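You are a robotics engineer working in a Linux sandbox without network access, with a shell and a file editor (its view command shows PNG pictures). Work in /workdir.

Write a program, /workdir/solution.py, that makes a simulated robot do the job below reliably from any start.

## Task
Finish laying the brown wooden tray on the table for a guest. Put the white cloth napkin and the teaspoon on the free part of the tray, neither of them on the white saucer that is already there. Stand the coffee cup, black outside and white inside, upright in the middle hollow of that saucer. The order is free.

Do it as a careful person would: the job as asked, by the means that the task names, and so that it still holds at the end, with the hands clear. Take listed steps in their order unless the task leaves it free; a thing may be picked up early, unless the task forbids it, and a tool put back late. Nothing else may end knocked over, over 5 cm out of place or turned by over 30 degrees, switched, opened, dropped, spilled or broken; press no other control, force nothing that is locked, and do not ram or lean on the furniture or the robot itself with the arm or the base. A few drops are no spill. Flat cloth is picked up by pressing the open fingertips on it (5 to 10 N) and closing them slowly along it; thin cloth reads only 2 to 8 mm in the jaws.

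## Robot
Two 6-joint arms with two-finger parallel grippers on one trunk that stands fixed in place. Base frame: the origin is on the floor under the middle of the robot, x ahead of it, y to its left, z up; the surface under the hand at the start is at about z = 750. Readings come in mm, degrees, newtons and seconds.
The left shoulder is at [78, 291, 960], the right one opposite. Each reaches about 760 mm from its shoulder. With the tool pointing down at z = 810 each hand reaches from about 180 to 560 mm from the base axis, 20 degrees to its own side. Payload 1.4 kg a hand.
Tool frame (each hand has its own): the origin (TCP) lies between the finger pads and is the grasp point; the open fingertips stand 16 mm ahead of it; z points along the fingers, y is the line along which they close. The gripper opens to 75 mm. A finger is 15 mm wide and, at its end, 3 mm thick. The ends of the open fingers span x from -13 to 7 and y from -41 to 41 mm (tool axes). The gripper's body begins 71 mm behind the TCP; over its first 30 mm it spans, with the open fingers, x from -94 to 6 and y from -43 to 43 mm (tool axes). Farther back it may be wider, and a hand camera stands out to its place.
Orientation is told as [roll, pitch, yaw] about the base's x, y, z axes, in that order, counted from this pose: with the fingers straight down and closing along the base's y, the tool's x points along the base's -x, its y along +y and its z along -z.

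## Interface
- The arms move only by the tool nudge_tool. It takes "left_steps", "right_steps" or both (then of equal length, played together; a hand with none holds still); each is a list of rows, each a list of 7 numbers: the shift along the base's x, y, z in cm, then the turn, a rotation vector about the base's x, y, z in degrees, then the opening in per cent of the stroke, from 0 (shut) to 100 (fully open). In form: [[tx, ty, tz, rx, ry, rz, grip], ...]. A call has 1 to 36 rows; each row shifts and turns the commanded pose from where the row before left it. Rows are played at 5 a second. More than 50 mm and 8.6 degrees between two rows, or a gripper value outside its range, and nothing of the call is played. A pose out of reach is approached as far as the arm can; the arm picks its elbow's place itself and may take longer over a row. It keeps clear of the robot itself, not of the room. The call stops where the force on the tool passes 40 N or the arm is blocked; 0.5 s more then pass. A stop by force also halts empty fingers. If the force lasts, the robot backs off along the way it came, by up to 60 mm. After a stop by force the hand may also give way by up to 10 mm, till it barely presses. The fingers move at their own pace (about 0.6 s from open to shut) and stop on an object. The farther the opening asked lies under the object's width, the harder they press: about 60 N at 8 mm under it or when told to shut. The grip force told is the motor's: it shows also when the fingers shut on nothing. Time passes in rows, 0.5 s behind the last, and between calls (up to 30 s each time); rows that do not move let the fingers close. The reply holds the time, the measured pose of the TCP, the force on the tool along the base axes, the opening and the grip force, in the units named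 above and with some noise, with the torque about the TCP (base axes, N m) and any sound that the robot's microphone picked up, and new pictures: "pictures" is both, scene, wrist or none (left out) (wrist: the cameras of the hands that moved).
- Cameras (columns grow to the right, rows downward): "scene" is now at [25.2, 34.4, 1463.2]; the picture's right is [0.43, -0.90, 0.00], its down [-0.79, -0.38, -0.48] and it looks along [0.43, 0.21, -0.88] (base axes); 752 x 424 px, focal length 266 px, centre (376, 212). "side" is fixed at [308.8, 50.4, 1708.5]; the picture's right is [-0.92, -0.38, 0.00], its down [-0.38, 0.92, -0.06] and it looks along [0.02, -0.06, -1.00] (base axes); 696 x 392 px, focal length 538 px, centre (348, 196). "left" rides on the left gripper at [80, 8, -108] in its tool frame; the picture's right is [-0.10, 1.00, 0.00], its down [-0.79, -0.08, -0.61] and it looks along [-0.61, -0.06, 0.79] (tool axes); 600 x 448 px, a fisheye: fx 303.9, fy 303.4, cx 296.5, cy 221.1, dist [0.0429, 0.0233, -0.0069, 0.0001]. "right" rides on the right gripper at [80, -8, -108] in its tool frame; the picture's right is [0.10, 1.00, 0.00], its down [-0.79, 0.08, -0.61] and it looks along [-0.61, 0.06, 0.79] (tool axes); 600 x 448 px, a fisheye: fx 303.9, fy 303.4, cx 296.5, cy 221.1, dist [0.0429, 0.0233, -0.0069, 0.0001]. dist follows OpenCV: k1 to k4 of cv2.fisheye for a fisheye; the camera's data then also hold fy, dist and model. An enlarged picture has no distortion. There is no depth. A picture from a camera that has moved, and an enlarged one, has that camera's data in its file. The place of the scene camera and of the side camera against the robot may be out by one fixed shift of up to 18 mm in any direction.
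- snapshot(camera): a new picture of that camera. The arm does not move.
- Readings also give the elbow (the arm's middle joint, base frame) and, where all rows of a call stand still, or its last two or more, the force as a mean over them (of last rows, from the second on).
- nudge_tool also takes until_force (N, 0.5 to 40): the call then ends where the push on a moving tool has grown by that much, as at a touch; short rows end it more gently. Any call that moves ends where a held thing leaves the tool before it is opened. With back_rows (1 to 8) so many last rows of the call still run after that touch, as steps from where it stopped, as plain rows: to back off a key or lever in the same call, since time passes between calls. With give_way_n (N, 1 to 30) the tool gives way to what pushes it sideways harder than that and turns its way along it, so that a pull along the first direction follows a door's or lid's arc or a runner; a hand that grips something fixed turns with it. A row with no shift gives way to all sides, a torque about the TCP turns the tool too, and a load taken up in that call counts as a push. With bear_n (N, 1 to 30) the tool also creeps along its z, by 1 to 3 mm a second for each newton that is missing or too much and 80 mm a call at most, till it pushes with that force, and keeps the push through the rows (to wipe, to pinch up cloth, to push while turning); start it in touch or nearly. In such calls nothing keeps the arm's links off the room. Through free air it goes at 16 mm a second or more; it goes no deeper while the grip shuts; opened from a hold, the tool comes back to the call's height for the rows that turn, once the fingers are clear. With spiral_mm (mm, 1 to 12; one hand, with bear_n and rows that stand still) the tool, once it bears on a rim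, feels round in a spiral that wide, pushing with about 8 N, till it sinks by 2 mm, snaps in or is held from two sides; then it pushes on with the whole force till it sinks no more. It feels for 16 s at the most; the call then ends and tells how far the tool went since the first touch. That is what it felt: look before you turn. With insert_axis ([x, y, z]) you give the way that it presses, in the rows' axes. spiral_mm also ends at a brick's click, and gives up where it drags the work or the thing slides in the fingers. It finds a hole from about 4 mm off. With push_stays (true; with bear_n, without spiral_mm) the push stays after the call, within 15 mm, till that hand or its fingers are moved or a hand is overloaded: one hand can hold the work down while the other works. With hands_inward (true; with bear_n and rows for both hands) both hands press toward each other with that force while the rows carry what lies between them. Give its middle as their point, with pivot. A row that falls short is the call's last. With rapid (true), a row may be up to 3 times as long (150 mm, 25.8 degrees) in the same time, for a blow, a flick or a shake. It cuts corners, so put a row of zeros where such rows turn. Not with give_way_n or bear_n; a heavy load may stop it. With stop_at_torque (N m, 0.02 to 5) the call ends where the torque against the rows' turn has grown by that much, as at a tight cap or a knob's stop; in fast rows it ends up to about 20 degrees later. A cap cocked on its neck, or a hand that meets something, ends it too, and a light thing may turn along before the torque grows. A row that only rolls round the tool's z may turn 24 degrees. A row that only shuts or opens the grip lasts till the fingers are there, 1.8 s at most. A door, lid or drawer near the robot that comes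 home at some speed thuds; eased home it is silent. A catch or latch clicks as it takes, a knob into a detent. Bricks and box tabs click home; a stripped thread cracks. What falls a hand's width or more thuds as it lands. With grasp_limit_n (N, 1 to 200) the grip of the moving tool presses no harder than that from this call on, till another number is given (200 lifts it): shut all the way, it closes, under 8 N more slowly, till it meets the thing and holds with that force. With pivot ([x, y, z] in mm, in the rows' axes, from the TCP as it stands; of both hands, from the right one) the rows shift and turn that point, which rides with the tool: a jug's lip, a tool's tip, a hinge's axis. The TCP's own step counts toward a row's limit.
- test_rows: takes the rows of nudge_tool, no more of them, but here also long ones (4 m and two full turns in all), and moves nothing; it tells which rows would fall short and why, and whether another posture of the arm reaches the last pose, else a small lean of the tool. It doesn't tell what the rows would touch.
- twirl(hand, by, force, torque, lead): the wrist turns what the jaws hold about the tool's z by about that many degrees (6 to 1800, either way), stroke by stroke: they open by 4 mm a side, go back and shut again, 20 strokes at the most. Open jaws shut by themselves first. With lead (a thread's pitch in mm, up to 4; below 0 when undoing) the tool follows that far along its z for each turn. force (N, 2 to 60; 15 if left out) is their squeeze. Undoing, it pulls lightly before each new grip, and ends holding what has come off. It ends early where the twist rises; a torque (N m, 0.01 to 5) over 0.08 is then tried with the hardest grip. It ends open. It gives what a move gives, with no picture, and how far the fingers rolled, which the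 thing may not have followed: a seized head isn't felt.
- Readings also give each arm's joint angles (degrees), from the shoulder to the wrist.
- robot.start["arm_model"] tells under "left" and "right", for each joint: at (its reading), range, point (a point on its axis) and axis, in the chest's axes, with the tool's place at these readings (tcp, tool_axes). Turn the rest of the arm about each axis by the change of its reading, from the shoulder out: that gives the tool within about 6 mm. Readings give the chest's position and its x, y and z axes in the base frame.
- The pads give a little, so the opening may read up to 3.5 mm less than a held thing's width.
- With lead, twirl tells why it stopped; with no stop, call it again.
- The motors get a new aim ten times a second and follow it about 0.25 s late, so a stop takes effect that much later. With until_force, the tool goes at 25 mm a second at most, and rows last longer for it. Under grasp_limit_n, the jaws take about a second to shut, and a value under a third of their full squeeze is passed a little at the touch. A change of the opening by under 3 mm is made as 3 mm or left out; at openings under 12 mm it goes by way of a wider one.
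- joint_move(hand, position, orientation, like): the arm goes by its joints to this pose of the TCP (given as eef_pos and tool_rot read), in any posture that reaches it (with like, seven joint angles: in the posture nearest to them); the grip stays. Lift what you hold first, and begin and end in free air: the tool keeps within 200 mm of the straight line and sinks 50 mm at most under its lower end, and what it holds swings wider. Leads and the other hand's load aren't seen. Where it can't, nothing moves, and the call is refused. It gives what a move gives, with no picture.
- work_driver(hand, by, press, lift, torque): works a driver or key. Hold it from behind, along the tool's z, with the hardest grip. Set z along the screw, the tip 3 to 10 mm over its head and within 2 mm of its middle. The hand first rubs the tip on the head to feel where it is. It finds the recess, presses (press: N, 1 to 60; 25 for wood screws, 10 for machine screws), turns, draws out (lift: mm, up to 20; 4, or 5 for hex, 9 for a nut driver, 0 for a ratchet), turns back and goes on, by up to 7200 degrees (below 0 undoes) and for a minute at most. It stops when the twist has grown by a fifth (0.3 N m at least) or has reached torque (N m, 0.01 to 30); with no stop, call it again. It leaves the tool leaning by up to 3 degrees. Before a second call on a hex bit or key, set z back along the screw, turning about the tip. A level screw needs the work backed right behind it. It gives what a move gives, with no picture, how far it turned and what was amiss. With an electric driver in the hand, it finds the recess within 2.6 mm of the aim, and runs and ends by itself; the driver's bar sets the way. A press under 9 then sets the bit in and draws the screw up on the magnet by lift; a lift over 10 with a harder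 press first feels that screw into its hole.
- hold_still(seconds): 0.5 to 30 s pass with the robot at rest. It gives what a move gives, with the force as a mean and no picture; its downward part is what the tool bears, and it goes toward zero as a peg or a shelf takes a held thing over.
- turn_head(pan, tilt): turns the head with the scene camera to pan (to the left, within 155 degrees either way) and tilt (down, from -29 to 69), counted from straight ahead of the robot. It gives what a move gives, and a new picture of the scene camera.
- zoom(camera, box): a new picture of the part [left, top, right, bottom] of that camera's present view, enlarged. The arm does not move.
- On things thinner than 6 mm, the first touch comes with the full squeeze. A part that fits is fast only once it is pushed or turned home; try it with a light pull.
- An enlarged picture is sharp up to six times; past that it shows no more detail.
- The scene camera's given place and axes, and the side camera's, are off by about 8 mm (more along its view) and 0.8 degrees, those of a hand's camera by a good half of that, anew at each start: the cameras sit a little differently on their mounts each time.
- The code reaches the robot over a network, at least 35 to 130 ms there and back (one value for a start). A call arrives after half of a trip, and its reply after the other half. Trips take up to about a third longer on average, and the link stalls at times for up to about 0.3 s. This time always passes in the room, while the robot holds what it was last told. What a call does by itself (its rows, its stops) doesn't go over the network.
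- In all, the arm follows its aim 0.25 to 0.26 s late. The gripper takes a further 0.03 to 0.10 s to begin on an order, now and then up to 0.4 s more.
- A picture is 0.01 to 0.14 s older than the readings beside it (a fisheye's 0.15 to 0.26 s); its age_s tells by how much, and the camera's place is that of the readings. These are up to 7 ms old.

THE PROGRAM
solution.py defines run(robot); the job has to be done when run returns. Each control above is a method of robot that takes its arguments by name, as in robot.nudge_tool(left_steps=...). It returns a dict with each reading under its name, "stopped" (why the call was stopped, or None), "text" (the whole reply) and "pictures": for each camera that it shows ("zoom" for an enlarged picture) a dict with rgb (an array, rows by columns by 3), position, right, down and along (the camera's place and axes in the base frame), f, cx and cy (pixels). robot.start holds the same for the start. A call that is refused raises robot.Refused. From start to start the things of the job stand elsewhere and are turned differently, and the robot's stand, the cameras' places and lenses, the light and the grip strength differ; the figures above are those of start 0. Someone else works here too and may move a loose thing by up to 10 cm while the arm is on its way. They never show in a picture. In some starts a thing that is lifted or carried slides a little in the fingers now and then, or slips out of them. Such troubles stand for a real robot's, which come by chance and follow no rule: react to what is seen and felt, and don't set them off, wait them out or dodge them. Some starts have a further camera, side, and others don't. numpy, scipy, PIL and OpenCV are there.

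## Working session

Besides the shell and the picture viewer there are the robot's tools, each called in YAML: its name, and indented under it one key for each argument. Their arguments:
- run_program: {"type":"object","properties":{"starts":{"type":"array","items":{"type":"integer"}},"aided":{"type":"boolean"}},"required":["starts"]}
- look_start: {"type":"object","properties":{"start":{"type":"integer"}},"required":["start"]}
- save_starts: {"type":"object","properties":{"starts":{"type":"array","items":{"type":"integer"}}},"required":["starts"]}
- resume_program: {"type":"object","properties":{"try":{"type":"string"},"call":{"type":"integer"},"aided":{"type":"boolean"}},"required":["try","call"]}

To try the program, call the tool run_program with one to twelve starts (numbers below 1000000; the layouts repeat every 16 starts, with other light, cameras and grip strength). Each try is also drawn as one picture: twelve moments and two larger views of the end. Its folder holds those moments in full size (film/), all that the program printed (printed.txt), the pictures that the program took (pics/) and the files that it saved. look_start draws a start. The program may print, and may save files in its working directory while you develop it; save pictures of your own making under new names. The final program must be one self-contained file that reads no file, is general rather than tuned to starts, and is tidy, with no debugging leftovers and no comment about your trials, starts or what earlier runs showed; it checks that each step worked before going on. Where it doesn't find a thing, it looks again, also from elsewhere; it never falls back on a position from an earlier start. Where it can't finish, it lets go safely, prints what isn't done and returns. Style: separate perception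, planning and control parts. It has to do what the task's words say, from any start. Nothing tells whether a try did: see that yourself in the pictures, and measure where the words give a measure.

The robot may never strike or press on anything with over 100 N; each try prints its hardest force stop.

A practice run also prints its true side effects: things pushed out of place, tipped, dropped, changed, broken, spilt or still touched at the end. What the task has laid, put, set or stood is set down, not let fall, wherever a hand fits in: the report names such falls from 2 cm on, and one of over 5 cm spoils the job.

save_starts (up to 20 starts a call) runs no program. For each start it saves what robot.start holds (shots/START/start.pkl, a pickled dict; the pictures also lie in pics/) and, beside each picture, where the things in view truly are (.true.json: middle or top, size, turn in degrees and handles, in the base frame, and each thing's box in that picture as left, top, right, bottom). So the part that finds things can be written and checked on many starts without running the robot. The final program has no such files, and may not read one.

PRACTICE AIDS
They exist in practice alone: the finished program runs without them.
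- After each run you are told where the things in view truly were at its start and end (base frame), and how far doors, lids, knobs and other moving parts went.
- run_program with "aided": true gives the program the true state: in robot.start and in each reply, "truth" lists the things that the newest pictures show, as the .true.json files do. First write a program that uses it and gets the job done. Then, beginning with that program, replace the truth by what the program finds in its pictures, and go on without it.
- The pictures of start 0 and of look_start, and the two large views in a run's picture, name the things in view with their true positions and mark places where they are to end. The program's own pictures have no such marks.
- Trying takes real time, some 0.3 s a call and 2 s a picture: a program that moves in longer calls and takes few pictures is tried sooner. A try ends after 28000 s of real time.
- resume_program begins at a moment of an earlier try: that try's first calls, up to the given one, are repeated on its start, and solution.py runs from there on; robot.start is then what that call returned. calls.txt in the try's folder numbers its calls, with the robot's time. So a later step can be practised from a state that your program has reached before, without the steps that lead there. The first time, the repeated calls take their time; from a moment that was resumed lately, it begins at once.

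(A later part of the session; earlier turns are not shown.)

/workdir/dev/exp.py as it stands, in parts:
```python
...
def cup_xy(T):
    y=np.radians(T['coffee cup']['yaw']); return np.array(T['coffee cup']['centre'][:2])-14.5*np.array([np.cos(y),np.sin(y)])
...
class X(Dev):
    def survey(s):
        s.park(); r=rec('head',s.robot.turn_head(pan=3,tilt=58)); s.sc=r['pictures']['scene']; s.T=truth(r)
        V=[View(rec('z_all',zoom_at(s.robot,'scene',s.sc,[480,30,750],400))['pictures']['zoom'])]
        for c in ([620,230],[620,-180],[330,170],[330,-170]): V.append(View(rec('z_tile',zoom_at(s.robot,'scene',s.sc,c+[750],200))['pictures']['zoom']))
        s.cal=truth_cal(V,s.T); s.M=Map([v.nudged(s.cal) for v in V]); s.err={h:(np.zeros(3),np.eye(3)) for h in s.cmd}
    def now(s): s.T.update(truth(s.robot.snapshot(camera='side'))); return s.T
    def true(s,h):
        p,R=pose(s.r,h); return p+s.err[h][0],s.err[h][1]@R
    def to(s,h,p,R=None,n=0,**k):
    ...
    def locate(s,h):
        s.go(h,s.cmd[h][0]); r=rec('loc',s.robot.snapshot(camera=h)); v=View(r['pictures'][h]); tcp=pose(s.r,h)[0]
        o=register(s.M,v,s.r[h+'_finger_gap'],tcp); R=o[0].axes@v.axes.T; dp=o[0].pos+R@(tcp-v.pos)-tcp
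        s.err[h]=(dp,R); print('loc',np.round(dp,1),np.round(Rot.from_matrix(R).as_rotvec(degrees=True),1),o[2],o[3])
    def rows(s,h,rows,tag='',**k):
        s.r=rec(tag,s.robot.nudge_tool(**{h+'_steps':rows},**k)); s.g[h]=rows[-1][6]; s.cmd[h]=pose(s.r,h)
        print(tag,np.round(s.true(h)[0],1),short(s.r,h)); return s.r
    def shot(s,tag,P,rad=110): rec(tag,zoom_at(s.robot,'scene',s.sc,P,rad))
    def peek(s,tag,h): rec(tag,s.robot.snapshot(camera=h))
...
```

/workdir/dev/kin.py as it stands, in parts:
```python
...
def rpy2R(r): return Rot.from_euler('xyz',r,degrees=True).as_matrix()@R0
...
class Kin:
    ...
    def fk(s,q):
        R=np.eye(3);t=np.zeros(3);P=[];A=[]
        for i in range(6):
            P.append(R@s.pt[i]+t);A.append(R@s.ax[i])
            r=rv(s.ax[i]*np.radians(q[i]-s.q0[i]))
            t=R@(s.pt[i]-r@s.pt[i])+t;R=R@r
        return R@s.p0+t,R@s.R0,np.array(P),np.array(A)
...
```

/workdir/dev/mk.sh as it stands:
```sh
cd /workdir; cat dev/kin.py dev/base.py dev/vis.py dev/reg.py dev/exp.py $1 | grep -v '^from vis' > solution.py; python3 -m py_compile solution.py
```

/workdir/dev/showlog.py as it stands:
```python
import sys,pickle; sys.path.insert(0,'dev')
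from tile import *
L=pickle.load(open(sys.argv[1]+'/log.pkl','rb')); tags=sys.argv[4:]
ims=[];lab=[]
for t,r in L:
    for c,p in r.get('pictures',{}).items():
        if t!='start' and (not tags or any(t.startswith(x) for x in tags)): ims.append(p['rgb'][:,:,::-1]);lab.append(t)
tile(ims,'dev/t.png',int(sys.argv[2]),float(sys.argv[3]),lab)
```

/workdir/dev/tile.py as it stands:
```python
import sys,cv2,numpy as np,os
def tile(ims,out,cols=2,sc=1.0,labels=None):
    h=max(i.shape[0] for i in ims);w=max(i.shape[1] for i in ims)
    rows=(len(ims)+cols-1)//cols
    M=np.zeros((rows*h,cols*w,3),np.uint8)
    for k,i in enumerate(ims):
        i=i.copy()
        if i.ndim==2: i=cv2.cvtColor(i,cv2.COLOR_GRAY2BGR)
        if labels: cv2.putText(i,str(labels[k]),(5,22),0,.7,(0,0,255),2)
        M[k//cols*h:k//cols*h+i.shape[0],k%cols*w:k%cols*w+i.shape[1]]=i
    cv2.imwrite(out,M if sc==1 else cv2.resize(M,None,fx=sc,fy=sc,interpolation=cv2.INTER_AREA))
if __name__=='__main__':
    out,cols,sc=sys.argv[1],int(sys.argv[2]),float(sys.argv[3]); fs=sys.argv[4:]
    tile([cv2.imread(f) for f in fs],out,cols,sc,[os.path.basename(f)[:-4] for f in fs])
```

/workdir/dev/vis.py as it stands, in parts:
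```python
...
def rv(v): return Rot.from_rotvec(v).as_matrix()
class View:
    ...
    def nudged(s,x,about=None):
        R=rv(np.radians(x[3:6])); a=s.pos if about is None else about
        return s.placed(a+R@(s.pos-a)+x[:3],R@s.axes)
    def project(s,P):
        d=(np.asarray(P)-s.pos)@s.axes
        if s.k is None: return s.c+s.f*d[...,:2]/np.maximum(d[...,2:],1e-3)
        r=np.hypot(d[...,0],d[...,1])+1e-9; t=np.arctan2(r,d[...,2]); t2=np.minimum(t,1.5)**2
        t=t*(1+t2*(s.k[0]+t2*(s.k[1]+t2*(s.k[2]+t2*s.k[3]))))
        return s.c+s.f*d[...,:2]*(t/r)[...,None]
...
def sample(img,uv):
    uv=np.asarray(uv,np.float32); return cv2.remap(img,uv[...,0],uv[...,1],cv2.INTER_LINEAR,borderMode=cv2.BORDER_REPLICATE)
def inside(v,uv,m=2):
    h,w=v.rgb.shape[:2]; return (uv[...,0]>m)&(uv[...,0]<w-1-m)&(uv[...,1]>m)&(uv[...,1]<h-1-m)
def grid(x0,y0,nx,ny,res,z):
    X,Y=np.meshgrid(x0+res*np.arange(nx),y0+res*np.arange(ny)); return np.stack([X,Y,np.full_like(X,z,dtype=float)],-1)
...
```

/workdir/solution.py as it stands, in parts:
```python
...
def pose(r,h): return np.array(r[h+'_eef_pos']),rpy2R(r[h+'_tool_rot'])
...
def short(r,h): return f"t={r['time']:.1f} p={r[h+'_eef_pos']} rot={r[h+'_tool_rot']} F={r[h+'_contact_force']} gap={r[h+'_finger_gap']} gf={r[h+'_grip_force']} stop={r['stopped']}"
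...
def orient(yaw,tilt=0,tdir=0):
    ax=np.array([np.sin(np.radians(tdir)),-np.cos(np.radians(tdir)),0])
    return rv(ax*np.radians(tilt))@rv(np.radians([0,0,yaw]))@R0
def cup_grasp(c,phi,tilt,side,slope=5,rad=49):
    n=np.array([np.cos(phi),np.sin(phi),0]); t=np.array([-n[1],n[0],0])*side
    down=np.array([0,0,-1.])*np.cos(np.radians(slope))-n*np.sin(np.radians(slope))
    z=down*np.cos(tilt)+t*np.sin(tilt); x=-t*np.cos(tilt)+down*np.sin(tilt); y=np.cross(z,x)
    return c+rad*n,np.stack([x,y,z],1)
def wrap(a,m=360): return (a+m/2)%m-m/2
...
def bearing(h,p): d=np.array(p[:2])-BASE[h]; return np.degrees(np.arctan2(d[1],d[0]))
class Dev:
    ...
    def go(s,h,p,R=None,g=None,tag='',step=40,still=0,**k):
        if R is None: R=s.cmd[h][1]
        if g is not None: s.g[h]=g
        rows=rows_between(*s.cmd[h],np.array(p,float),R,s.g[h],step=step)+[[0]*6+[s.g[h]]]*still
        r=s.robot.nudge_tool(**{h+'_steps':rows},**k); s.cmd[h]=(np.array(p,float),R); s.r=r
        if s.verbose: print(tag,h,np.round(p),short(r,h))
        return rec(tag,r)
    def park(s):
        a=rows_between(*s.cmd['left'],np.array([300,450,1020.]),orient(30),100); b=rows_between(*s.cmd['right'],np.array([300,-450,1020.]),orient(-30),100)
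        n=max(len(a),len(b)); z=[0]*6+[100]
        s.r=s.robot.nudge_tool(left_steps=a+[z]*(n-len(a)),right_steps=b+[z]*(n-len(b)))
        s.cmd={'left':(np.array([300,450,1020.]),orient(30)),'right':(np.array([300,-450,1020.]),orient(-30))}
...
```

run_program:
  starts: [0]
  aided: true

```text
start 0: the program ran to its end; ended at 45 s after 31 calls; force stops 0; side effects: none; picture: runs/007_start0/film.png
truly, at the start (base frame, mm): cloth napkin middle [287.0, -14.0, 752.0], its own corners [[295.0, 65.0, 751.0], [281.0, 58.0, 753.0], [286.0, 57.0, 753.0], [290.0, 59.0, 755.0]], 28% lying open; tray top [448.0, -96.0, 754.0], turned -134.0 degrees; teaspoon middle [278.0, 87.0, 757.0], turned 39.0 degrees; coffee cup middle [544.0, 245.0, 784.0], turned 5.0 degrees; saucer top [505.0, -65.0, 761.0], turned -135.0 degrees; wooden tray middle [448.0, -96.0, 757.0], turned -134.0 degrees; saucer middle [505.0, -65.0, 765.0], turned -135.0 degrees
truly, at the end (base frame, mm): cloth napkin middle [428.0, -182.0, 764.0], its own corners [[448.0, -116.0, 755.0], [433.0, -121.0, 756.0], [438.0, -123.0, 757.0], [443.0, -122.0, 757.0]], 20% lying open; tray top [448.0, -96.0, 754.0], turned -134.0 degrees; teaspoon middle [278.0, 87.0, 757.0], turned 39.0 degrees; coffee cup middle [544.0, 245.0, 784.0], turned 5.0 degrees; saucer top [505.0, -65.0, 761.0], turned -135.0 degrees
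loc [-5.2 10.3 -4.3] [ 2.5 -2.1  3.1] 322 841
p_bear [287.  -13.9 772.5] t=19.0 p=[292.2, -24.2, 776.8] rot=[-0.2, 2.6, 43.0] F=[0.2, 0.6, 0.8] gap=75.0 gf=0.1 stop=None
p_close [287.9 -14.7 765.2] t=28.4 p=[293.1, -25.0, 769.5] rot=[-0.3, 2.8, 42.9] F=[-2.5, -3.0, 11.1] gap=4.2 gf=18.5 stop=None
p_lift [283.5 -20.1 807.4] t=30.4 p=[288.7, -30.4, 811.7] rot=[-0.4, 4.4, 43.0] F=[4.7, 4.4, -3.4] gap=4.0 gf=18.3 stop=None
{'name': 'cloth napkin', 'centre': [285.0, -21.0, 788.0], 'corners': [[274.0, -80.0, 782.0], [335.0, 0.0, 779.0], [312.0, 34.0, 758.0], [230.0, -31.0, 768.0]], 'top_z': 820.0, 'own_corners': [[312.0, 34.0, 758.0], [306.0, 23.0, 756.0], [301.0, 30.0, 769.0], [305.0, 32.0, 775.0]], 'lies_open': 0.11}
p_bear [ 421.7 -175.2  783.7] t=36.1 p=[426.9, -185.5, 788.0] rot=[-0.4, 1.4, 42.5] F=[-0.6, 0.0, 1.6] gap=4.0 gf=18.6 stop=None
p_open [ 420.7 -176.3  780.9] t=38.7 p=[425.9, -186.6, 785.2] rot=[-0.4, 1.7, 42.6] F=[-1.0, -0.1, 0.3] gap=75.0 gf=0.1 stop=None
p_up [ 416.8 -177.4  889.2] t=40.6 p=[422.0, -187.7, 893.5] rot=[0.1, 3.0, 42.8] F=[-3.2, -0.8, -2.7] gap=75.0 gf=0.1 stop=None
[ 417.565 -177.845  754.   ] {'name': 'cloth napkin', 'centre': [428.0, -182.0, 764.0], 'corners': [[493.0, -172.0, 756.0], [448.0, -116.0, 755.0], [358.0, -188.0, 764.0], [420.0, -249.0, 755.0]], 'top_z': 786.0, 'own_corners': [[448.0, -116.0, 755.0], [433.0, -121.0, 756.0], [438.0, -123.0, 757.0], [443.0, -122.0, 757.0]], 'lies_open': 0.2}
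```

```bash
cd /workdir; R=$(ls -d runs/* | tail -1); head -c 900 $R/printed.txt; python3 dev/showlog.py $R 4 0.6 p_
```

```text
loc [-5.2 10.3 -4.3] [ 2.5 -2.1  3.1] 322 841
p_bear [287.  -13.9 772.5] t=19.0 p=[292.2, -24.2, 776.8] rot=[-0.2, 2.6, 43.0] F=[0.2, 0.6, 0.8] gap=75.0 gf=0.1 stop=None
p_close [287.9 -14.7 765.2] t=28.4 p=[293.1, -25.0, 769.5] rot=[-0.3, 2.8, 42.9] F=[-2.5, -3.0, 11.1] gap=4.2 gf=18.5 stop=None
p_lift [283.5 -20.1 807.4] t=30.4 p=[288.7, -30.4, 811.7] rot=[-0.4, 4.4, 43.0] F=[4.7, 4.4, -3.4] gap=4.0 gf=18.3 stop=None
{'name': 'cloth napkin', 'centre': [285.0, -21.0, 788.0], 'corners': [[274.0, -80.0, 782.0], [335.0, 0.0, 779.0], [312.0, 34.0, 758.0], [230.0, -31.0, 768.0]], 'top_z': 820.0, 'own_corners': [[312.0, 34.0, 758.0], [306.0, 23.0, 756.0], [301.0, 30.0, 769.0], [305.0, 32.0, 775.0]], 'lies_open': 0.11}
p_bear [ 421.7 -175.2  783.7] t=36.1 p=[426.9, -185.5, 788.0] rot=[-0.4, 1.4, 42.5] F=[-0.6, 0.0, 1.6] gap=4.0 gf=18.6 stop=None
p_open [ 420.7 -176.3  780.9] t=38.7 p=[425.9, -
```

View /workdir/dev/t.png

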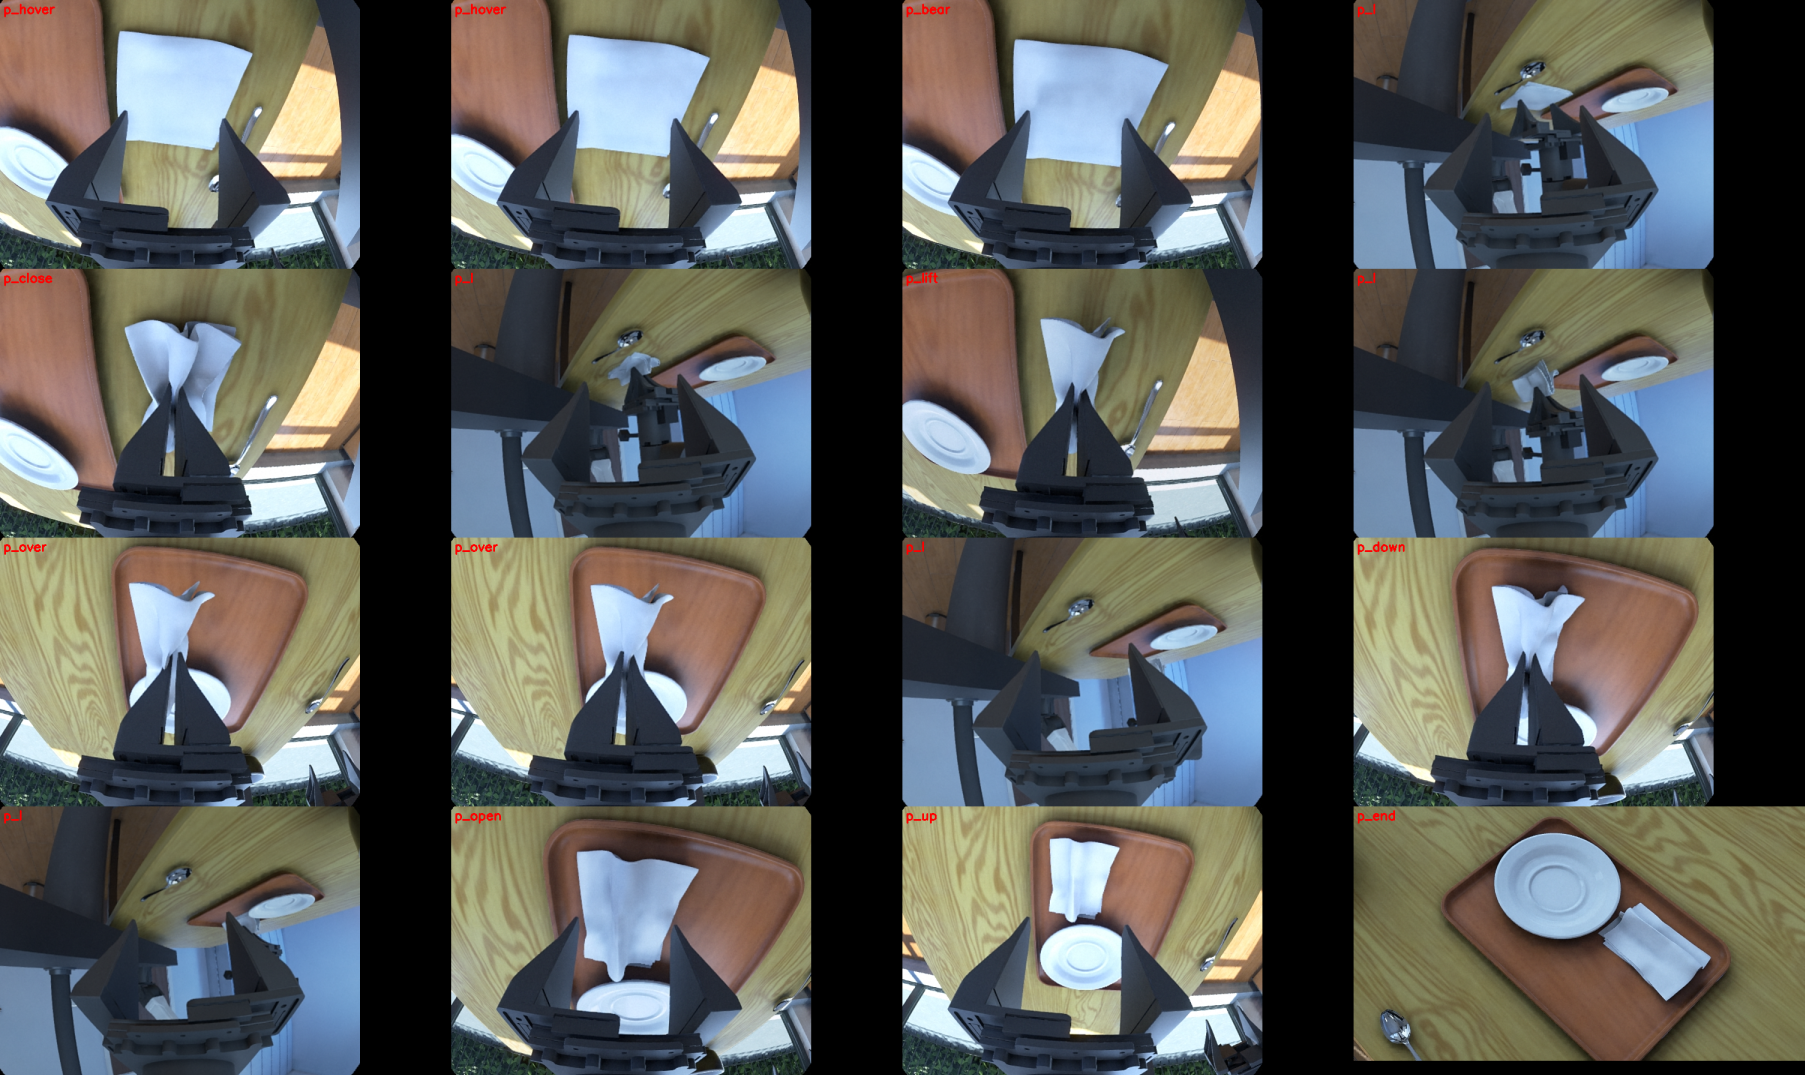

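```bash
cd /workdir
cat > dev/e4.py <<'E'
def main(robot):
    D=X(robot); D.survey(); T=D.T; h='left'
    tr=np.array(T['tray']['top']); u=np.array([.695,.719,0]); v=np.array([-.719,.695,0]); sa=np.array(T['saucerT']['top'])
    def st(n): t=D.now()[n]; print('   ',n,t['centre'],t['yaw'],t['tilt'],t['foot_top_z'], cup_xy(D.T).round(1) if 'cup' in n else '')
    def down(h,dz,n,tag): 
        r=D.go(h,D.cmd[h][0]-[0,0,dz],step=dz/n+.01,tag=tag,pictures='wrist'); print(tag,np.round(D.true(h)[0],1),'lag',np.round(pose(r,h)[0]-D.cmd[h][0],1),r[h+'_contact_force'])
    sp=np.array(T['teaspoon']['handles'][0]); b=bearing(h,sp); y=b+wrap(T['teaspoon']['yaw']-b,180); R=orient(y)
    D.to(h,[sp[0],sp[1],860],R,g=45); D.locate(h); T=D.now(); sp=np.array(T['teaspoon']['handles'][0]);y=b+wrap(T['teaspoon']['yaw']-b,180); R=orient(y)
    D.to(h,[sp[0],sp[1],785],R,n=2,step=20)
    for i in range(3): down(h,9,3,'q_down')
    D.go(h,D.cmd[h][0],g=20); r=D.go(h,D.cmd[h][0],g=0,still=2,pictures='wrist',tag='p_shut'); print(short(r,h)); st('teaspoon')
    D.to(h,[sp[0],sp[1],830],R,step=15,pictures='wrist',tag='p_lift'); st('teaspoon')
    g=tr-45*u+62*v; R2=orient(46,20,bearing(h,g))
    D.to(h,[g[0],g[1],830],R2,pictures='wrist',tag='p_over'); D.locate(h); st('teaspoon')
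    D.to(h,[g[0],g[1],790],R2,n=2,step=15)
    for i in range(3): down(h,9,3,'q_down')
    st('teaspoon'); D.go(h,D.cmd[h][0],g=35,still=2,pictures='wrist',tag='p_open'); st('teaspoon')
    D.to(h,[g[0],g[1],900],R2,step=20); st('teaspoon'); print('goal',g)
    c=cup_xy(D.now()); p,R=cup_grasp(np.array([*c,811]),np.radians(bearing(h,c)+120),np.radians(45),-1)
    D.to(h,p+[-20,0,90],R,g=55); D.locate(h); c=cup_xy(D.now()); p,R=cup_grasp(np.array([*c,811]),np.radians(bearing(h,c)+120),np.radians(45),-1)
    D.to(h,p+[0,0,45],R,n=1); D.to(h,p,R,n=2,step=15); D.peek('p_cup',h); st('coffee cup')
    r=D.rows(h,[[0]*6+[g] for g in (45,35,25,15,0,0,0)],tag='p_shut',pictures='wrist'); st('coffee cup')
    D.to(h,p+[0,0,45],R,step=10,n=1,pictures='wrist',tag='q_lift'); print(np.round(D.true(h)[0]-p,1),short(D.r,h)); st('coffee cup')
    p2,R2=cup_grasp(np.array([*sa[:2],822]),np.radians(bearing(h,sa)+120),np.radians(45),-1)
    D.to(h,p2+[0,0,34],R2,step=25,n=1); st('coffee cup'); D.peek('p_over',h); D.shot('p_sc',sa+[0,0,40],130)
    D.go(h,D.cmd[h][0]-[0,0,20],step=5)
    for i in range(3):
        e=sa[:2]-cup_xy(D.now()); D.go(h,D.cmd[h][0]+[*e,0]); st('coffee cup')
    for i in range(3): down(h,9,3,'q_down'); st('coffee cup')
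    D.rows(h,[[0]*6+[g] for g in (10,15,20,30,45,45)],tag='p_open',pictures='wrist'); st('coffee cup')
    D.go(h,D.cmd[h][0]+[0,0,80],step=15); st('coffee cup'); print(sa)
    D.park(); D.shot('p_end',tr,180)
E
sh dev/mk.sh dev/e4.py
```

```text
(no output)
```

run_program:
  starts: [3]
  aided: true

```text
start 3: the program ran to its end; ended at 83 s after 80 calls; force stops 0; side effects: none; picture: runs/008_start3/film.png
truly, at the start (base frame, mm): cloth napkin middle [357.0, -84.0, 752.0], its own corners [[366.0, -6.0, 751.0], [351.0, -12.0, 753.0], [357.0, -14.0, 753.0], [361.0, -12.0, 755.0]], 28% lying open; tray top [518.0, -167.0, 754.0], turned -134.0 degrees; teaspoon middle [307.0, -4.0, 757.0], turned -128.0 degrees; coffee cup middle [532.0, 114.0, 784.0], turned 35.0 degrees; saucer top [576.0, -136.0, 761.0], turned -135.0 degrees; wooden tray middle [518.0, -167.0, 757.0], turned -134.0 degrees; saucer middle [576.0, -136.0, 765.0], turned -135.0 degrees
truly, at the end (base frame, mm): cloth napkin middle [357.0, -84.0, 752.0], its own corners [[366.0, -6.0, 751.0], [351.0, -12.0, 753.0], [357.0, -14.0, 753.0], [361.0, -12.0, 755.0]], 28% lying open; tray top [518.0, -167.0, 754.0], turned -134.0 degrees; teaspoon middle [458.0, -148.0, 761.0], turned 49.0 degrees; coffee cup middle [593.0, -138.0, 796.0], turned 14.0 degrees; saucer top [577.0, -138.0, 761.0], turned -135.0 degrees; wooden tray middle [518.0, -167.0, 757.0], turned -134.0 degrees
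.6 -0.7] 250 753
q_down [318.4  10.4 776.1] lag [ 1.  -2.8  4.9] [2.0, -2.7, 1.1]
q_down [318.3  11.2 766.8] lag [ 0.9 -2.   4.6] [0.2, -0.4, 1.9]
q_down [318.3  10.7 759.7] lag [ 0.9 -2.5  6.5] [-1.0, 2.1, 3.7]
t=22.4 p=[311.8, 14.5, 765.0] rot=[-0.1, -0.9, -127.1] F=[-0.4, 0.5, 3.7] gap=6.1 gf=52.1 stop=None
    teaspoon [303.0, -1.0, 757.0] -126.0 11 [747.0, 767.0] 
    teaspoon [304.0, -2.0, 819.0] -126.0 11 [809.0, 829.0] 
loc [ 6.1  6.8 -7.6] [ 2.1 -1.3 -0.4] 494 745
    teaspoon [458.0, -140.0, 825.0] 48.0 9 [815.0, 835.0] 
q_down [ 442.2 -156.8  781. ] lag [ 1.6 -0.2  6.4] [-0.7, 0.9, 0.4]
q_down [ 441.9 -156.7  775.4] lag [ 1.3 -0.1  9.8] [0.1, 0.3, 1.9]
q_down [ 443.3 -158.3  768.3] lag [ 2.7 -1.7 11.7] [-1.0, 0.9, 2.8]
    teaspoon [458.0, -148.0, 763.0] 48.0 9 [753.0, 773.0] 
    teaspoon [458.0, -148.0, 761.0] 49.0 13 [751.0, 772.0] 
    teaspoon [458.0, -148.0, 761.0] 49.0 13 [751.0, 772.0] 
goal [ 442.147 -156.265  754.   ]
loc [ 5.4  3.1 -0. ] [ 1.6 -0.4 -0.2] 400 1002
    coffee cup [532.0, 114.0, 784.0] 35.0 0 [750.0, 819.0] [520.1 105.7]
p_shut [514.5 153.6 810.4] t=56.9 p=[509.1, 150.5, 810.4] rot=[-9.8, -44.8, 14.3] F=[-2.2, -0.4, 3.4] gap=6.8 gf=52.3 stop=None
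    coffee cup [530.0, 112.0, 785.0] 31.0 1 [749.0, 822.0] [517.6 104.5]
[ 0.9  0.1 46.2] t=60.1 p=[509.6, 151.4, 857.2] rot=[-4.9, -39.6, 10.6] F=[-3.2, 0.8, -5.3] gap=6.8 gf=52.2 stop=None
    coffee cup [527.0, 114.0, 826.0] 30.0 6 [785.0, 867.0] [514.4 106.8]
    coffee cup [582.0, -123.0, 810.0] 13.0 5 [770.0, 850.0] [ 567.9 -126.3]
    coffee cup [586.0, -130.0, 798.0] 13.0 4 [759.0, 836.0] [ 571.9 -133.3]
    coffee cup [586.0, -130.0, 798.0] 13.0 4 [759.0, 836.0] [ 571.9 -133.3]
    coffee cup [586.0, -130.0, 798.0] 13.0 4 [759.0, 836.0] [ 571.9 -133.3]
q_down [589.  -94.  828.8] lag [-16.3  17.5 -22. ] [-0.5, 1.6, 0.1]
    coffee cup [593.0, -136.0, 797.0] 13.0 3 [759.0, 835.0] [ 578.9 -139.3]
q_down [591.3 -96.1 828.1] lag [-14.   15.4 -13.7] [6.4, -5.7, 2.2]
    coffee cup [596.0, -139.0, 797.0] 14.0 2 [760.0, 835.0] [ 581.9 -142.5]
q_down [590.7 -96.2 826.9] lag [-14.6  15.3  -5.9] [2.3, -1.2, 2.6]
    coffee cup [596.0, -139.0, 797.0] 14.0 2 [760.0, 835.0] [ 581.9 -142.5]
p_open [589.7 -94.8 821.8] t=76.9 p=[584.3, -97.9, 821.8] rot=[-8.6, -43.5, -4.1] F=[3.3, -2.7, 0.6] gap=33.8 gf=0.0 stop=None
    coffee cup [593.0, -138.0, 796.0] 14.0 0 [761.0, 830.0] [ 578.9 -141.5]
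    coffee cup [593.0, -138.0, 796.0] 14.0 0 [761.0, 830.0] [ 578.9 -141.5]
[ 576. -136.  761.]
```

```bash
cd /workdir; R=$(ls -d runs/* | tail -1); head -n 19 $R/printed.txt; python3 dev/showlog.py $R 4 0.55 p_
```

```text
loc [ 3.8 -0.2 -5.3] [ 1.1 -0.6 -0.7] 250 753
q_down [318.4  10.4 776.1] lag [ 1.  -2.8  4.9] [2.0, -2.7, 1.1]
q_down [318.3  11.2 766.8] lag [ 0.9 -2.   4.6] [0.2, -0.4, 1.9]
q_down [318.3  10.7 759.7] lag [ 0.9 -2.5  6.5] [-1.0, 2.1, 3.7]
t=22.4 p=[311.8, 14.5, 765.0] rot=[-0.1, -0.9, -127.1] F=[-0.4, 0.5, 3.7] gap=6.1 gf=52.1 stop=None
    teaspoon [303.0, -1.0, 757.0] -126.0 11 [747.0, 767.0] 
    teaspoon [304.0, -2.0, 819.0] -126.0 11 [809.0, 829.0] 
loc [ 6.1  6.8 -7.6] [ 2.1 -1.3 -0.4] 494 745
    teaspoon [458.0, -140.0, 825.0] 48.0 9 [815.0, 835.0] 
q_down [ 442.2 -156.8  781. ] lag [ 1.6 -0.2  6.4] [-0.7, 0.9, 0.4]
q_down [ 441.9 -156.7  775.4] lag [ 1.3 -0.1  9.8] [0.1, 0.3, 1.9]
q_down [ 443.3 -158.3  768.3] lag [ 2.7 -1.7 11.7] [-1.0, 0.9, 2.8]
    teaspoon [458.0, -148.0, 763.0] 48.0 9 [753.0, 773.0] 
    teaspoon [458.0, -148.0, 761.0] 49.0 13 [751.0, 772.0] 
    teaspoon [458.0, -148.0, 761.0] 49.0 13 [751.0, 772.0] 
goal [ 442.147 -156.265  754.   ]
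loc [ 5.4  3.1 -0. ] [ 1.6 -0.4 -0.2] 400 1002
    coffee cup [532.0, 114.0, 784.0] 35.0 0 [750.0, 819.0] [520.1 105.7]
p_shut [514.5 153.6 810.4] t=56.9 p=[509.1, 150.5, 810.4] rot=[-9.8, -44.8, 14.3] F=[-2.2, -0.4, 3.4] gap=6.8 gf=52.3 stop=None
```

View /workdir/dev/t.png

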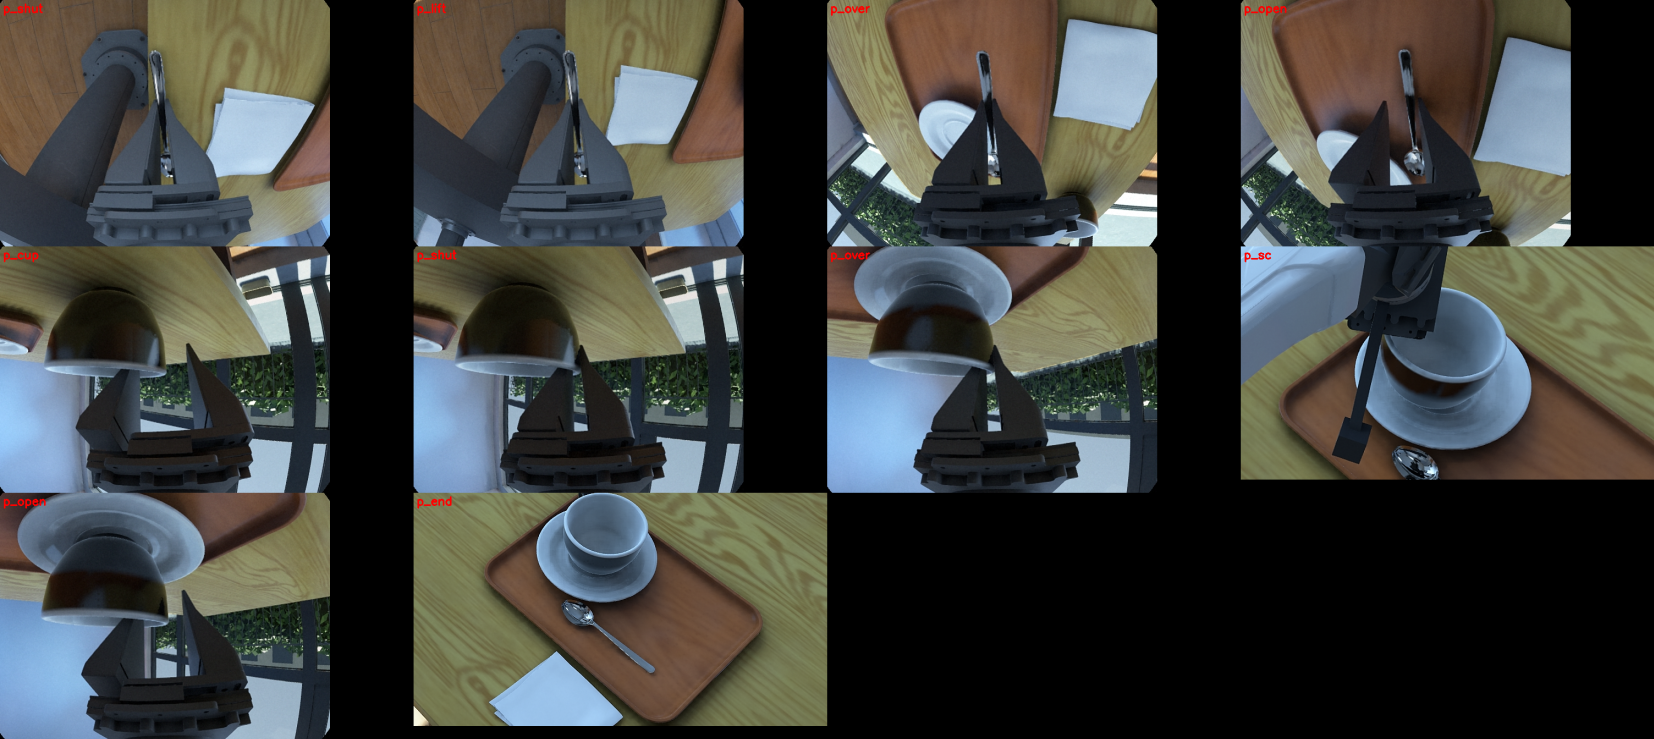

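```bash
cd /workdir
python3 - <<'E'
import pickle,sys; sys.path.insert(0,'dev')
from kin import *
np.set_printoptions(precision=1,suppress=True,linewidth=170)
L=pickle.load(open('runs/008_start3/log.pkl','rb'))
K=Kin(L[0][1],'left')
for t,r in L:
    if 'time' in r and 55<r['time']<80 and 'left_eef_pos' in r:
        q=np.array(r['left_joint angles'])[K.idx]; p,R,_,_=K.fk(q)
        print(t,r['time'],r['left_eef_pos'],r['left_tool_rot'],q,r['left_contact_force'],r['left_ft_torque'],p-r['left_eef_pos'])
E
cat > dev/t4.py <<'E'
import sys,pickle; sys.path.insert(0,'dev')
from vis import *; from tile import tile
cal=pickle.load(open('dev/cal.pkl','rb')); ims=[]
for run in cal:
    L=pickle.load(open(f'runs/{run}/log.pkl','rb')); T={t['name']:t for t in L[1][1]['truth']}; sp=T['teaspoon']
    G=grid(-80,-25,480,150,1/3,0)@rv([0,0,np.radians(sp['yaw'])]).T+sp['centre']
    vs=[View(r['pictures']['zoom']).nudged(cal[run][:6]) for t,r in L if t.startswith('z_')]
    v=max(vs,key=lambda v:inside(v,v.project(G)).all()*v.f[0]); im=sample(v.rgb,v.project(G))[:,:,::-1].copy()
    for x in range(-70,71,10): cv2.line(im,((x+80)*3,0),((x+80)*3,8),(0,0,255))
    cv2.line(im,(0,75),(20,75),(0,0,255)); ims.append(im)
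    d=(v.pos-sp['centre'])@rv([0,0,np.radians(sp['yaw'])]); print(run,(d[:2]/d[2]).round(2))
tile(ims,'dev/t.png',2,1.4)
E
python3 dev/t4.py
```

```text
p_shut 56.9 [509.1, 150.5, 810.4] [-9.8, -44.8, 14.3] [ 21.6  30.9 116.9 -11.2 105.6  25.6] [-2.2, -0.4, 3.4] [-0.1, 0.15, -0.01] [-0.2  0.  -0.2]
q_lift 58.6 [490.9, 159.0, 827.0] [-4.6, -39.3, 10.5] [ 21.4  27.  114.    2.1 105.3  25.1] [-2.3, -0.5, -6.1] [0.05, -0.12, 0.08] [-0.3 -0.1  0.4]
q_lift 60.1 [509.6, 151.4, 857.2] [-4.9, -39.6, 10.6] [ 21.5  26.9 106.1   9.7 105.4  25.1] [-3.2, 0.8, -5.3] [0.07, -0.09, 0.01] [-0.2 -0.5  0.7]
 62.9 [568.0, -78.3, 832.2] [-5.5, -40.8, -6.1] [ 39.1  67.4  40.3  33.9 105.9  25.4] [-10.9, 9.4, -4.2] [0.04, -0.07, 0.01] [ 0.1  0.4 -0. ]
 64.0 [575.6, -86.0, 845.6] [-5.3, -40.6, -6.3] [ 39.3  77.5  16.9  47.4 105.9  25.4] [1.3, -0.5, -4.1] [0.09, 0.04, 0.04] [-0.6 -0.3  0.2]
 65.9 [578.4, -88.0, 830.4] [-6.4, -41.8, -5.5] [ 39.2  73.2  29.7  37.4 106.   25.5] [7.4, -6.0, 0.2] [0.04, 0.06, -0.02] [0.4 0.3 0.5]
 66.9 [579.3, -92.7, 832.1] [-6.4, -41.8, -5.8] [ 39.5  77.9  19.8  42.8 106.   25.6] [-5.9, 5.7, -0.3] [0.03, -0.1, -0.07] [-0.1  0.1  0.3]
 68.0 [578.6, -92.1, 831.1] [-6.1, -41.5, -5.9] [ 39.5  78.4  19.   43.5 106.   25.5] [-2.1, 3.2, -1.6] [0.09, -0.08, -0.03] [-0.2  0.3 -0.5]
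 69.1 [578.6, -92.1, 831.1] [-6.1, -41.5, -5.9] [ 39.5  78.4  18.9  43.5 106.   25.5] [-2.1, 1.8, -1.3] [0.0, -0.04, -0.04] [0.  0.1 0.1]
q_down 70.6 [583.6, -97.1, 828.8] [-7.7, -43.0, -4.7] [ 39.6  77.7  21.8  39.5 106.   25.8] [-0.5, 1.6, 0.1] [-0.03, 0.07, -0.04] [-0.5 -0.3 -0.2]
q_down 72.0 [585.9, -99.2, 828.1] [-8.7, -43.7, -3.9] [ 39.6  76.8  24.2  37.  105.9  26. ] [6.4, -5.7, 2.2] [-0.07, 0.16, -0.04] [-0.6 -0.6  0.2]
q_down 73.4 [585.3, -99.3, 826.9] [-8.9, -43.9, -3.8] [ 39.6  75.5  27.2  35.1 105.9  26. ] [2.3, -1.2, 2.6] [-0.11, 0.08, -0.06] [-0.4 -0.2  0.2]
p_open 76.9 [584.3, -97.9, 821.8] [-8.6, -43.5, -4.1] [ 39.5  75.4  28.4  34.5 105.8  26. ] [3.3, -2.7, 0.6] [0.05, 0.06, 0.0] [-0.2  0.3 -0.3]
 78.5 [583.7, -97.8, 855.8] [-9.1, -43.9, -3.8] [ 39.5  74.9  21.8  40.9 105.8  26. ] [-2.9, 3.7, -0.6] [-0.02, -0.03, -0.02] [0.3 0.2 0.8]
005_start1 [0.11 0.58]
006_start2 [0.23 0.41]
006_start4 [0.67 0.  ]
006_start5 [-0.23 -0.51]
006_start9 [-0.46 -0.36]
006_start14 [-0.35 -0.51]
```

View /workdir/dev/t.png

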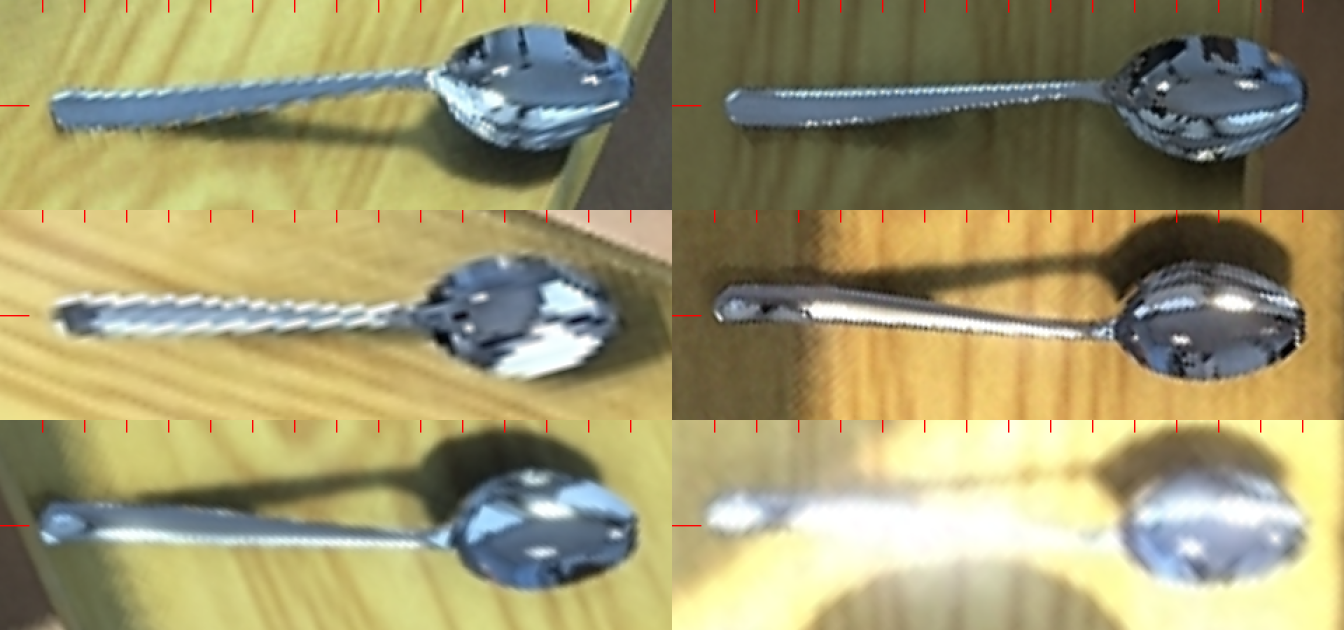

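save_starts:
  starts: [16,17,18,19,20,21,22,23,24,25,26,27,28,29,30,31,32,33,34,35]

```text
shots/16: start.pkl, pics/000_scene.true.json, pics/000_right.true.json, pics/000_left.true.json, pics/000_side.true.json
shots/17: start.pkl, pics/000_scene.true.json, pics/000_right.true.json, pics/000_left.true.json, pics/000_side.true.json
shots/18: start.pkl, pics/000_scene.true.json, pics/000_right.true.json, pics/000_left.true.json, pics/000_side.true.json
shots/19: start.pkl, pics/000_scene.true.json, pics/000_right.true.json, pics/000_left.true.json, pics/000_side.true.json
shots/20: start.pkl, pics/000_scene.true.json, pics/000_right.true.json, pics/000_left.true.json, pics/000_side.true.json
shots/21: start.pkl, pics/000_scene.true.json, pics/000_right.true.json, pics/000_left.true.json, pics/000_side.true.json
shots/22: start.pkl, pics/000_scene.true.json, pics/000_right.true.json, pics/000_left.true.json, pics/000_side.true.json
shots/23: start.pkl, pics/000_scene.true.json, pics/000_right.true.json, pics/000_left.true.json, pics/000_side.true.json
shots/24: start.pkl, pics/000_scene.true.json, pics/000_right.true.json, pics/000_left.true.json, pics/000_side.true.json
shots/25: start.pkl, pics/000_scene.true.json, pics/000_right.true.json, pics/000_left.true.json, pics/000_side.true.json
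shots/26: start.pkl, pics/000_scene.true.json, pics/000_right.true.json, pics/000_left.true.json, pics/000_side.true.json
shots/27: start.pkl, pics/000_scene.true.json, pics/000_right.true.json, pics/000_left.true.json, pics/000_side.true.json
shots/28: start.pkl, pics/000_scene.true.json, pics/000_right.true.json, pics/000_left.true.json, pics/000_side.true.json
shots/29: start.pkl, pics/000_scene.true.json, pics/000_right.true.json, pics/000_left.true.json, pics/000_side.true.json
shots/30: start.pkl, pics/000_scene.true.json, pics/000_right.true.json, pics/000_left.true.json, pics/000_side.true.json
shots/31: start.pkl, pics/000_scene.true.json, pics/000_right.true.json, pics/000_left.true.json, pics/000_side.true.json
shots/32: start.pkl, pics/000_scene.true.json, pics/000_right.true.json, pics/000_left.true.json, pics/000_side.true.json
shots/33: start.pkl, pics/000_scene.true.json, pics/000_right.true.json, pics/000_left.true.json, pics/000_side.true.json
shots/34: start.pkl, pics/000_scene.true.json, pics/000_right.true.json, pics/000_left.true.json, pics/000_side.true.json
shots/35: start.pkl, pics/000_scene.true.json, pics/000_right.true.json, pics/000_left.true.json, pics/000_side.true.json
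```

save_starts:
  starts: [36,37,38,39,40,41,42,43,44,45,46,47,48,49,50,51,52,53,54,55]

```text
shots/36: start.pkl, pics/000_scene.true.json, pics/000_right.true.json, pics/000_left.true.json, pics/000_side.true.json
shots/37: start.pkl, pics/000_scene.true.json, pics/000_right.true.json, pics/000_left.true.json, pics/000_side.true.json
shots/38: start.pkl, pics/000_scene.true.json, pics/000_right.true.json, pics/000_left.true.json, pics/000_side.true.json
shots/39: start.pkl, pics/000_scene.true.json, pics/000_right.true.json, pics/000_left.true.json, pics/000_side.true.json
shots/40: start.pkl, pics/000_scene.true.json, pics/000_right.true.json, pics/000_left.true.json, pics/000_side.true.json
shots/41: start.pkl, pics/000_scene.true.json, pics/000_right.true.json, pics/000_left.true.json, pics/000_side.true.json
shots/42: start.pkl, pics/000_scene.true.json, pics/000_right.true.json, pics/000_left.true.json, pics/000_side.true.json
shots/43: start.pkl, pics/000_scene.true.json, pics/000_right.true.json, pics/000_left.true.json, pics/000_side.true.json
shots/44: start.pkl, pics/000_scene.true.json, pics/000_right.true.json, pics/000_left.true.json, pics/000_side.true.json
shots/45: start.pkl, pics/000_scene.true.json, pics/000_right.true.json, pics/000_left.true.json, pics/000_side.true.json
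shots/46: start.pkl, pics/000_scene.true.json, pics/000_right.true.json, pics/000_left.true.json, pics/000_side.true.json
shots/47: start.pkl, pics/000_scene.true.json, pics/000_right.true.json, pics/000_left.true.json, pics/000_side.true.json
shots/48: start.pkl, pics/000_scene.true.json, pics/000_right.true.json, pics/000_left.true.json, pics/000_side.true.json
shots/49: start.pkl, pics/000_scene.true.json, pics/000_right.true.json, pics/000_left.true.json, pics/000_side.true.json
shots/50: start.pkl, pics/000_scene.true.json, pics/000_right.true.json, pics/000_left.true.json, pics/000_side.true.json
shots/51: start.pkl, pics/000_scene.true.json, pics/000_right.true.json, pics/000_left.true.json, pics/000_side.true.json
shots/52: start.pkl, pics/000_scene.true.json, pics/000_right.true.json, pics/000_left.true.json, pics/000_side.true.json
shots/53: start.pkl, pics/000_scene.true.json, pics/000_right.true.json, pics/000_left.true.json, pics/000_side.true.json
shots/54: start.pkl, pics/000_scene.true.json, pics/000_right.true.json, pics/000_left.true.json, pics/000_side.true.json
shots/55: start.pkl, pics/000_scene.true.json, pics/000_right.true.json, pics/000_left.true.json, pics/000_side.true.json
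```

```bash
cd /workdir
python3 - <<'E'
import pickle,sys,cv2; sys.path.insert(0,'dev')
from vis import *; from kin import *; from tile import tile
ims=[]
for s in range(56):
    d=pickle.load(open(f'shots/{s}/start.pkl','rb')); p=d['pictures']
    if s>=16 and s%4==0: print(s,list(p),p['scene']['rgb'].shape,p['scene']['f'],p['left']['f'],p['left']['rgb'].shape,[k for k in p['scene'] if k in('dist','model')])
    if s in (0,5,13,22):
      for h in ('left','right'):
        v=View(p[h]); R=rpy2R(d[h+'_tool_rot']); t=np.array(d[h+'_eef_pos'])
        if s==0: print(R.T@(v.pos-t),(R.T@v.axes).T.round(3))
        im=cv2.resize(np.clip(p[h]['rgb'][150:290,150:450,::-1]*1.5,0,255).astype(np.uint8),None,fx=2.5,fy=2.5,interpolation=cv2.INTER_CUBIC)
        for sg in(-1,1):
            P=np.array([[-13,37.5,16],[7,37.5,16],[7,41,16],[7,41,0]])*[1,sg,1]
            uv=(v.project(P@R.T+t)+.5-[150,150])*2.5
            cv2.polylines(im,[np.int32(uv)],False,(0,0,255))
        ims.append(im)
tile(ims,'dev/t.png',2,1)
E
```

```text
[  79.73723486    8.52597544 -108.03583258] [[-0.098  0.995  0.001]
 [-0.786 -0.077 -0.613]
 [-0.61  -0.06   0.79 ]]
[  79.26000494   -7.6242608  -107.81489815] [[ 0.097  0.995  0.   ]
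 [-0.787  0.077 -0.612]
 [-0.609  0.059  0.791]]
16 ['scene', 'right', 'left', 'side'] (424, 752, 3) 283.3 303.9 (448, 600, 3) []
20 ['scene', 'right', 'left', 'side'] (424, 752, 3) 307.5 303.9 (448, 600, 3) []
24 ['scene', 'right', 'left', 'side'] (424, 752, 3) 263.8 303.9 (448, 600, 3) []
28 ['scene', 'right', 'left', 'side'] (424, 752, 3) 340.9 303.9 (448, 600, 3) []
32 ['scene', 'right', 'left', 'side'] (424, 752, 3) 334.8 303.9 (448, 600, 3) []
36 ['scene', 'right', 'left', 'side'] (424, 752, 3) 295.0 303.9 (448, 600, 3) []
40 ['scene', 'right', 'left', 'side'] (424, 752, 3) 264.5 303.9 (448, 600, 3) []
44 ['scene', 'right', 'left', 'side'] (424, 752, 3) 265.4 303.9 (448, 600, 3) []
48 ['scene', 'right', 'left', 'side'] (424, 752, 3) 258.6 303.9 (448, 600, 3) []
52 ['scene', 'right', 'left', 'side'] (424, 752, 3) 285.4 303.9 (448, 600, 3) []
```

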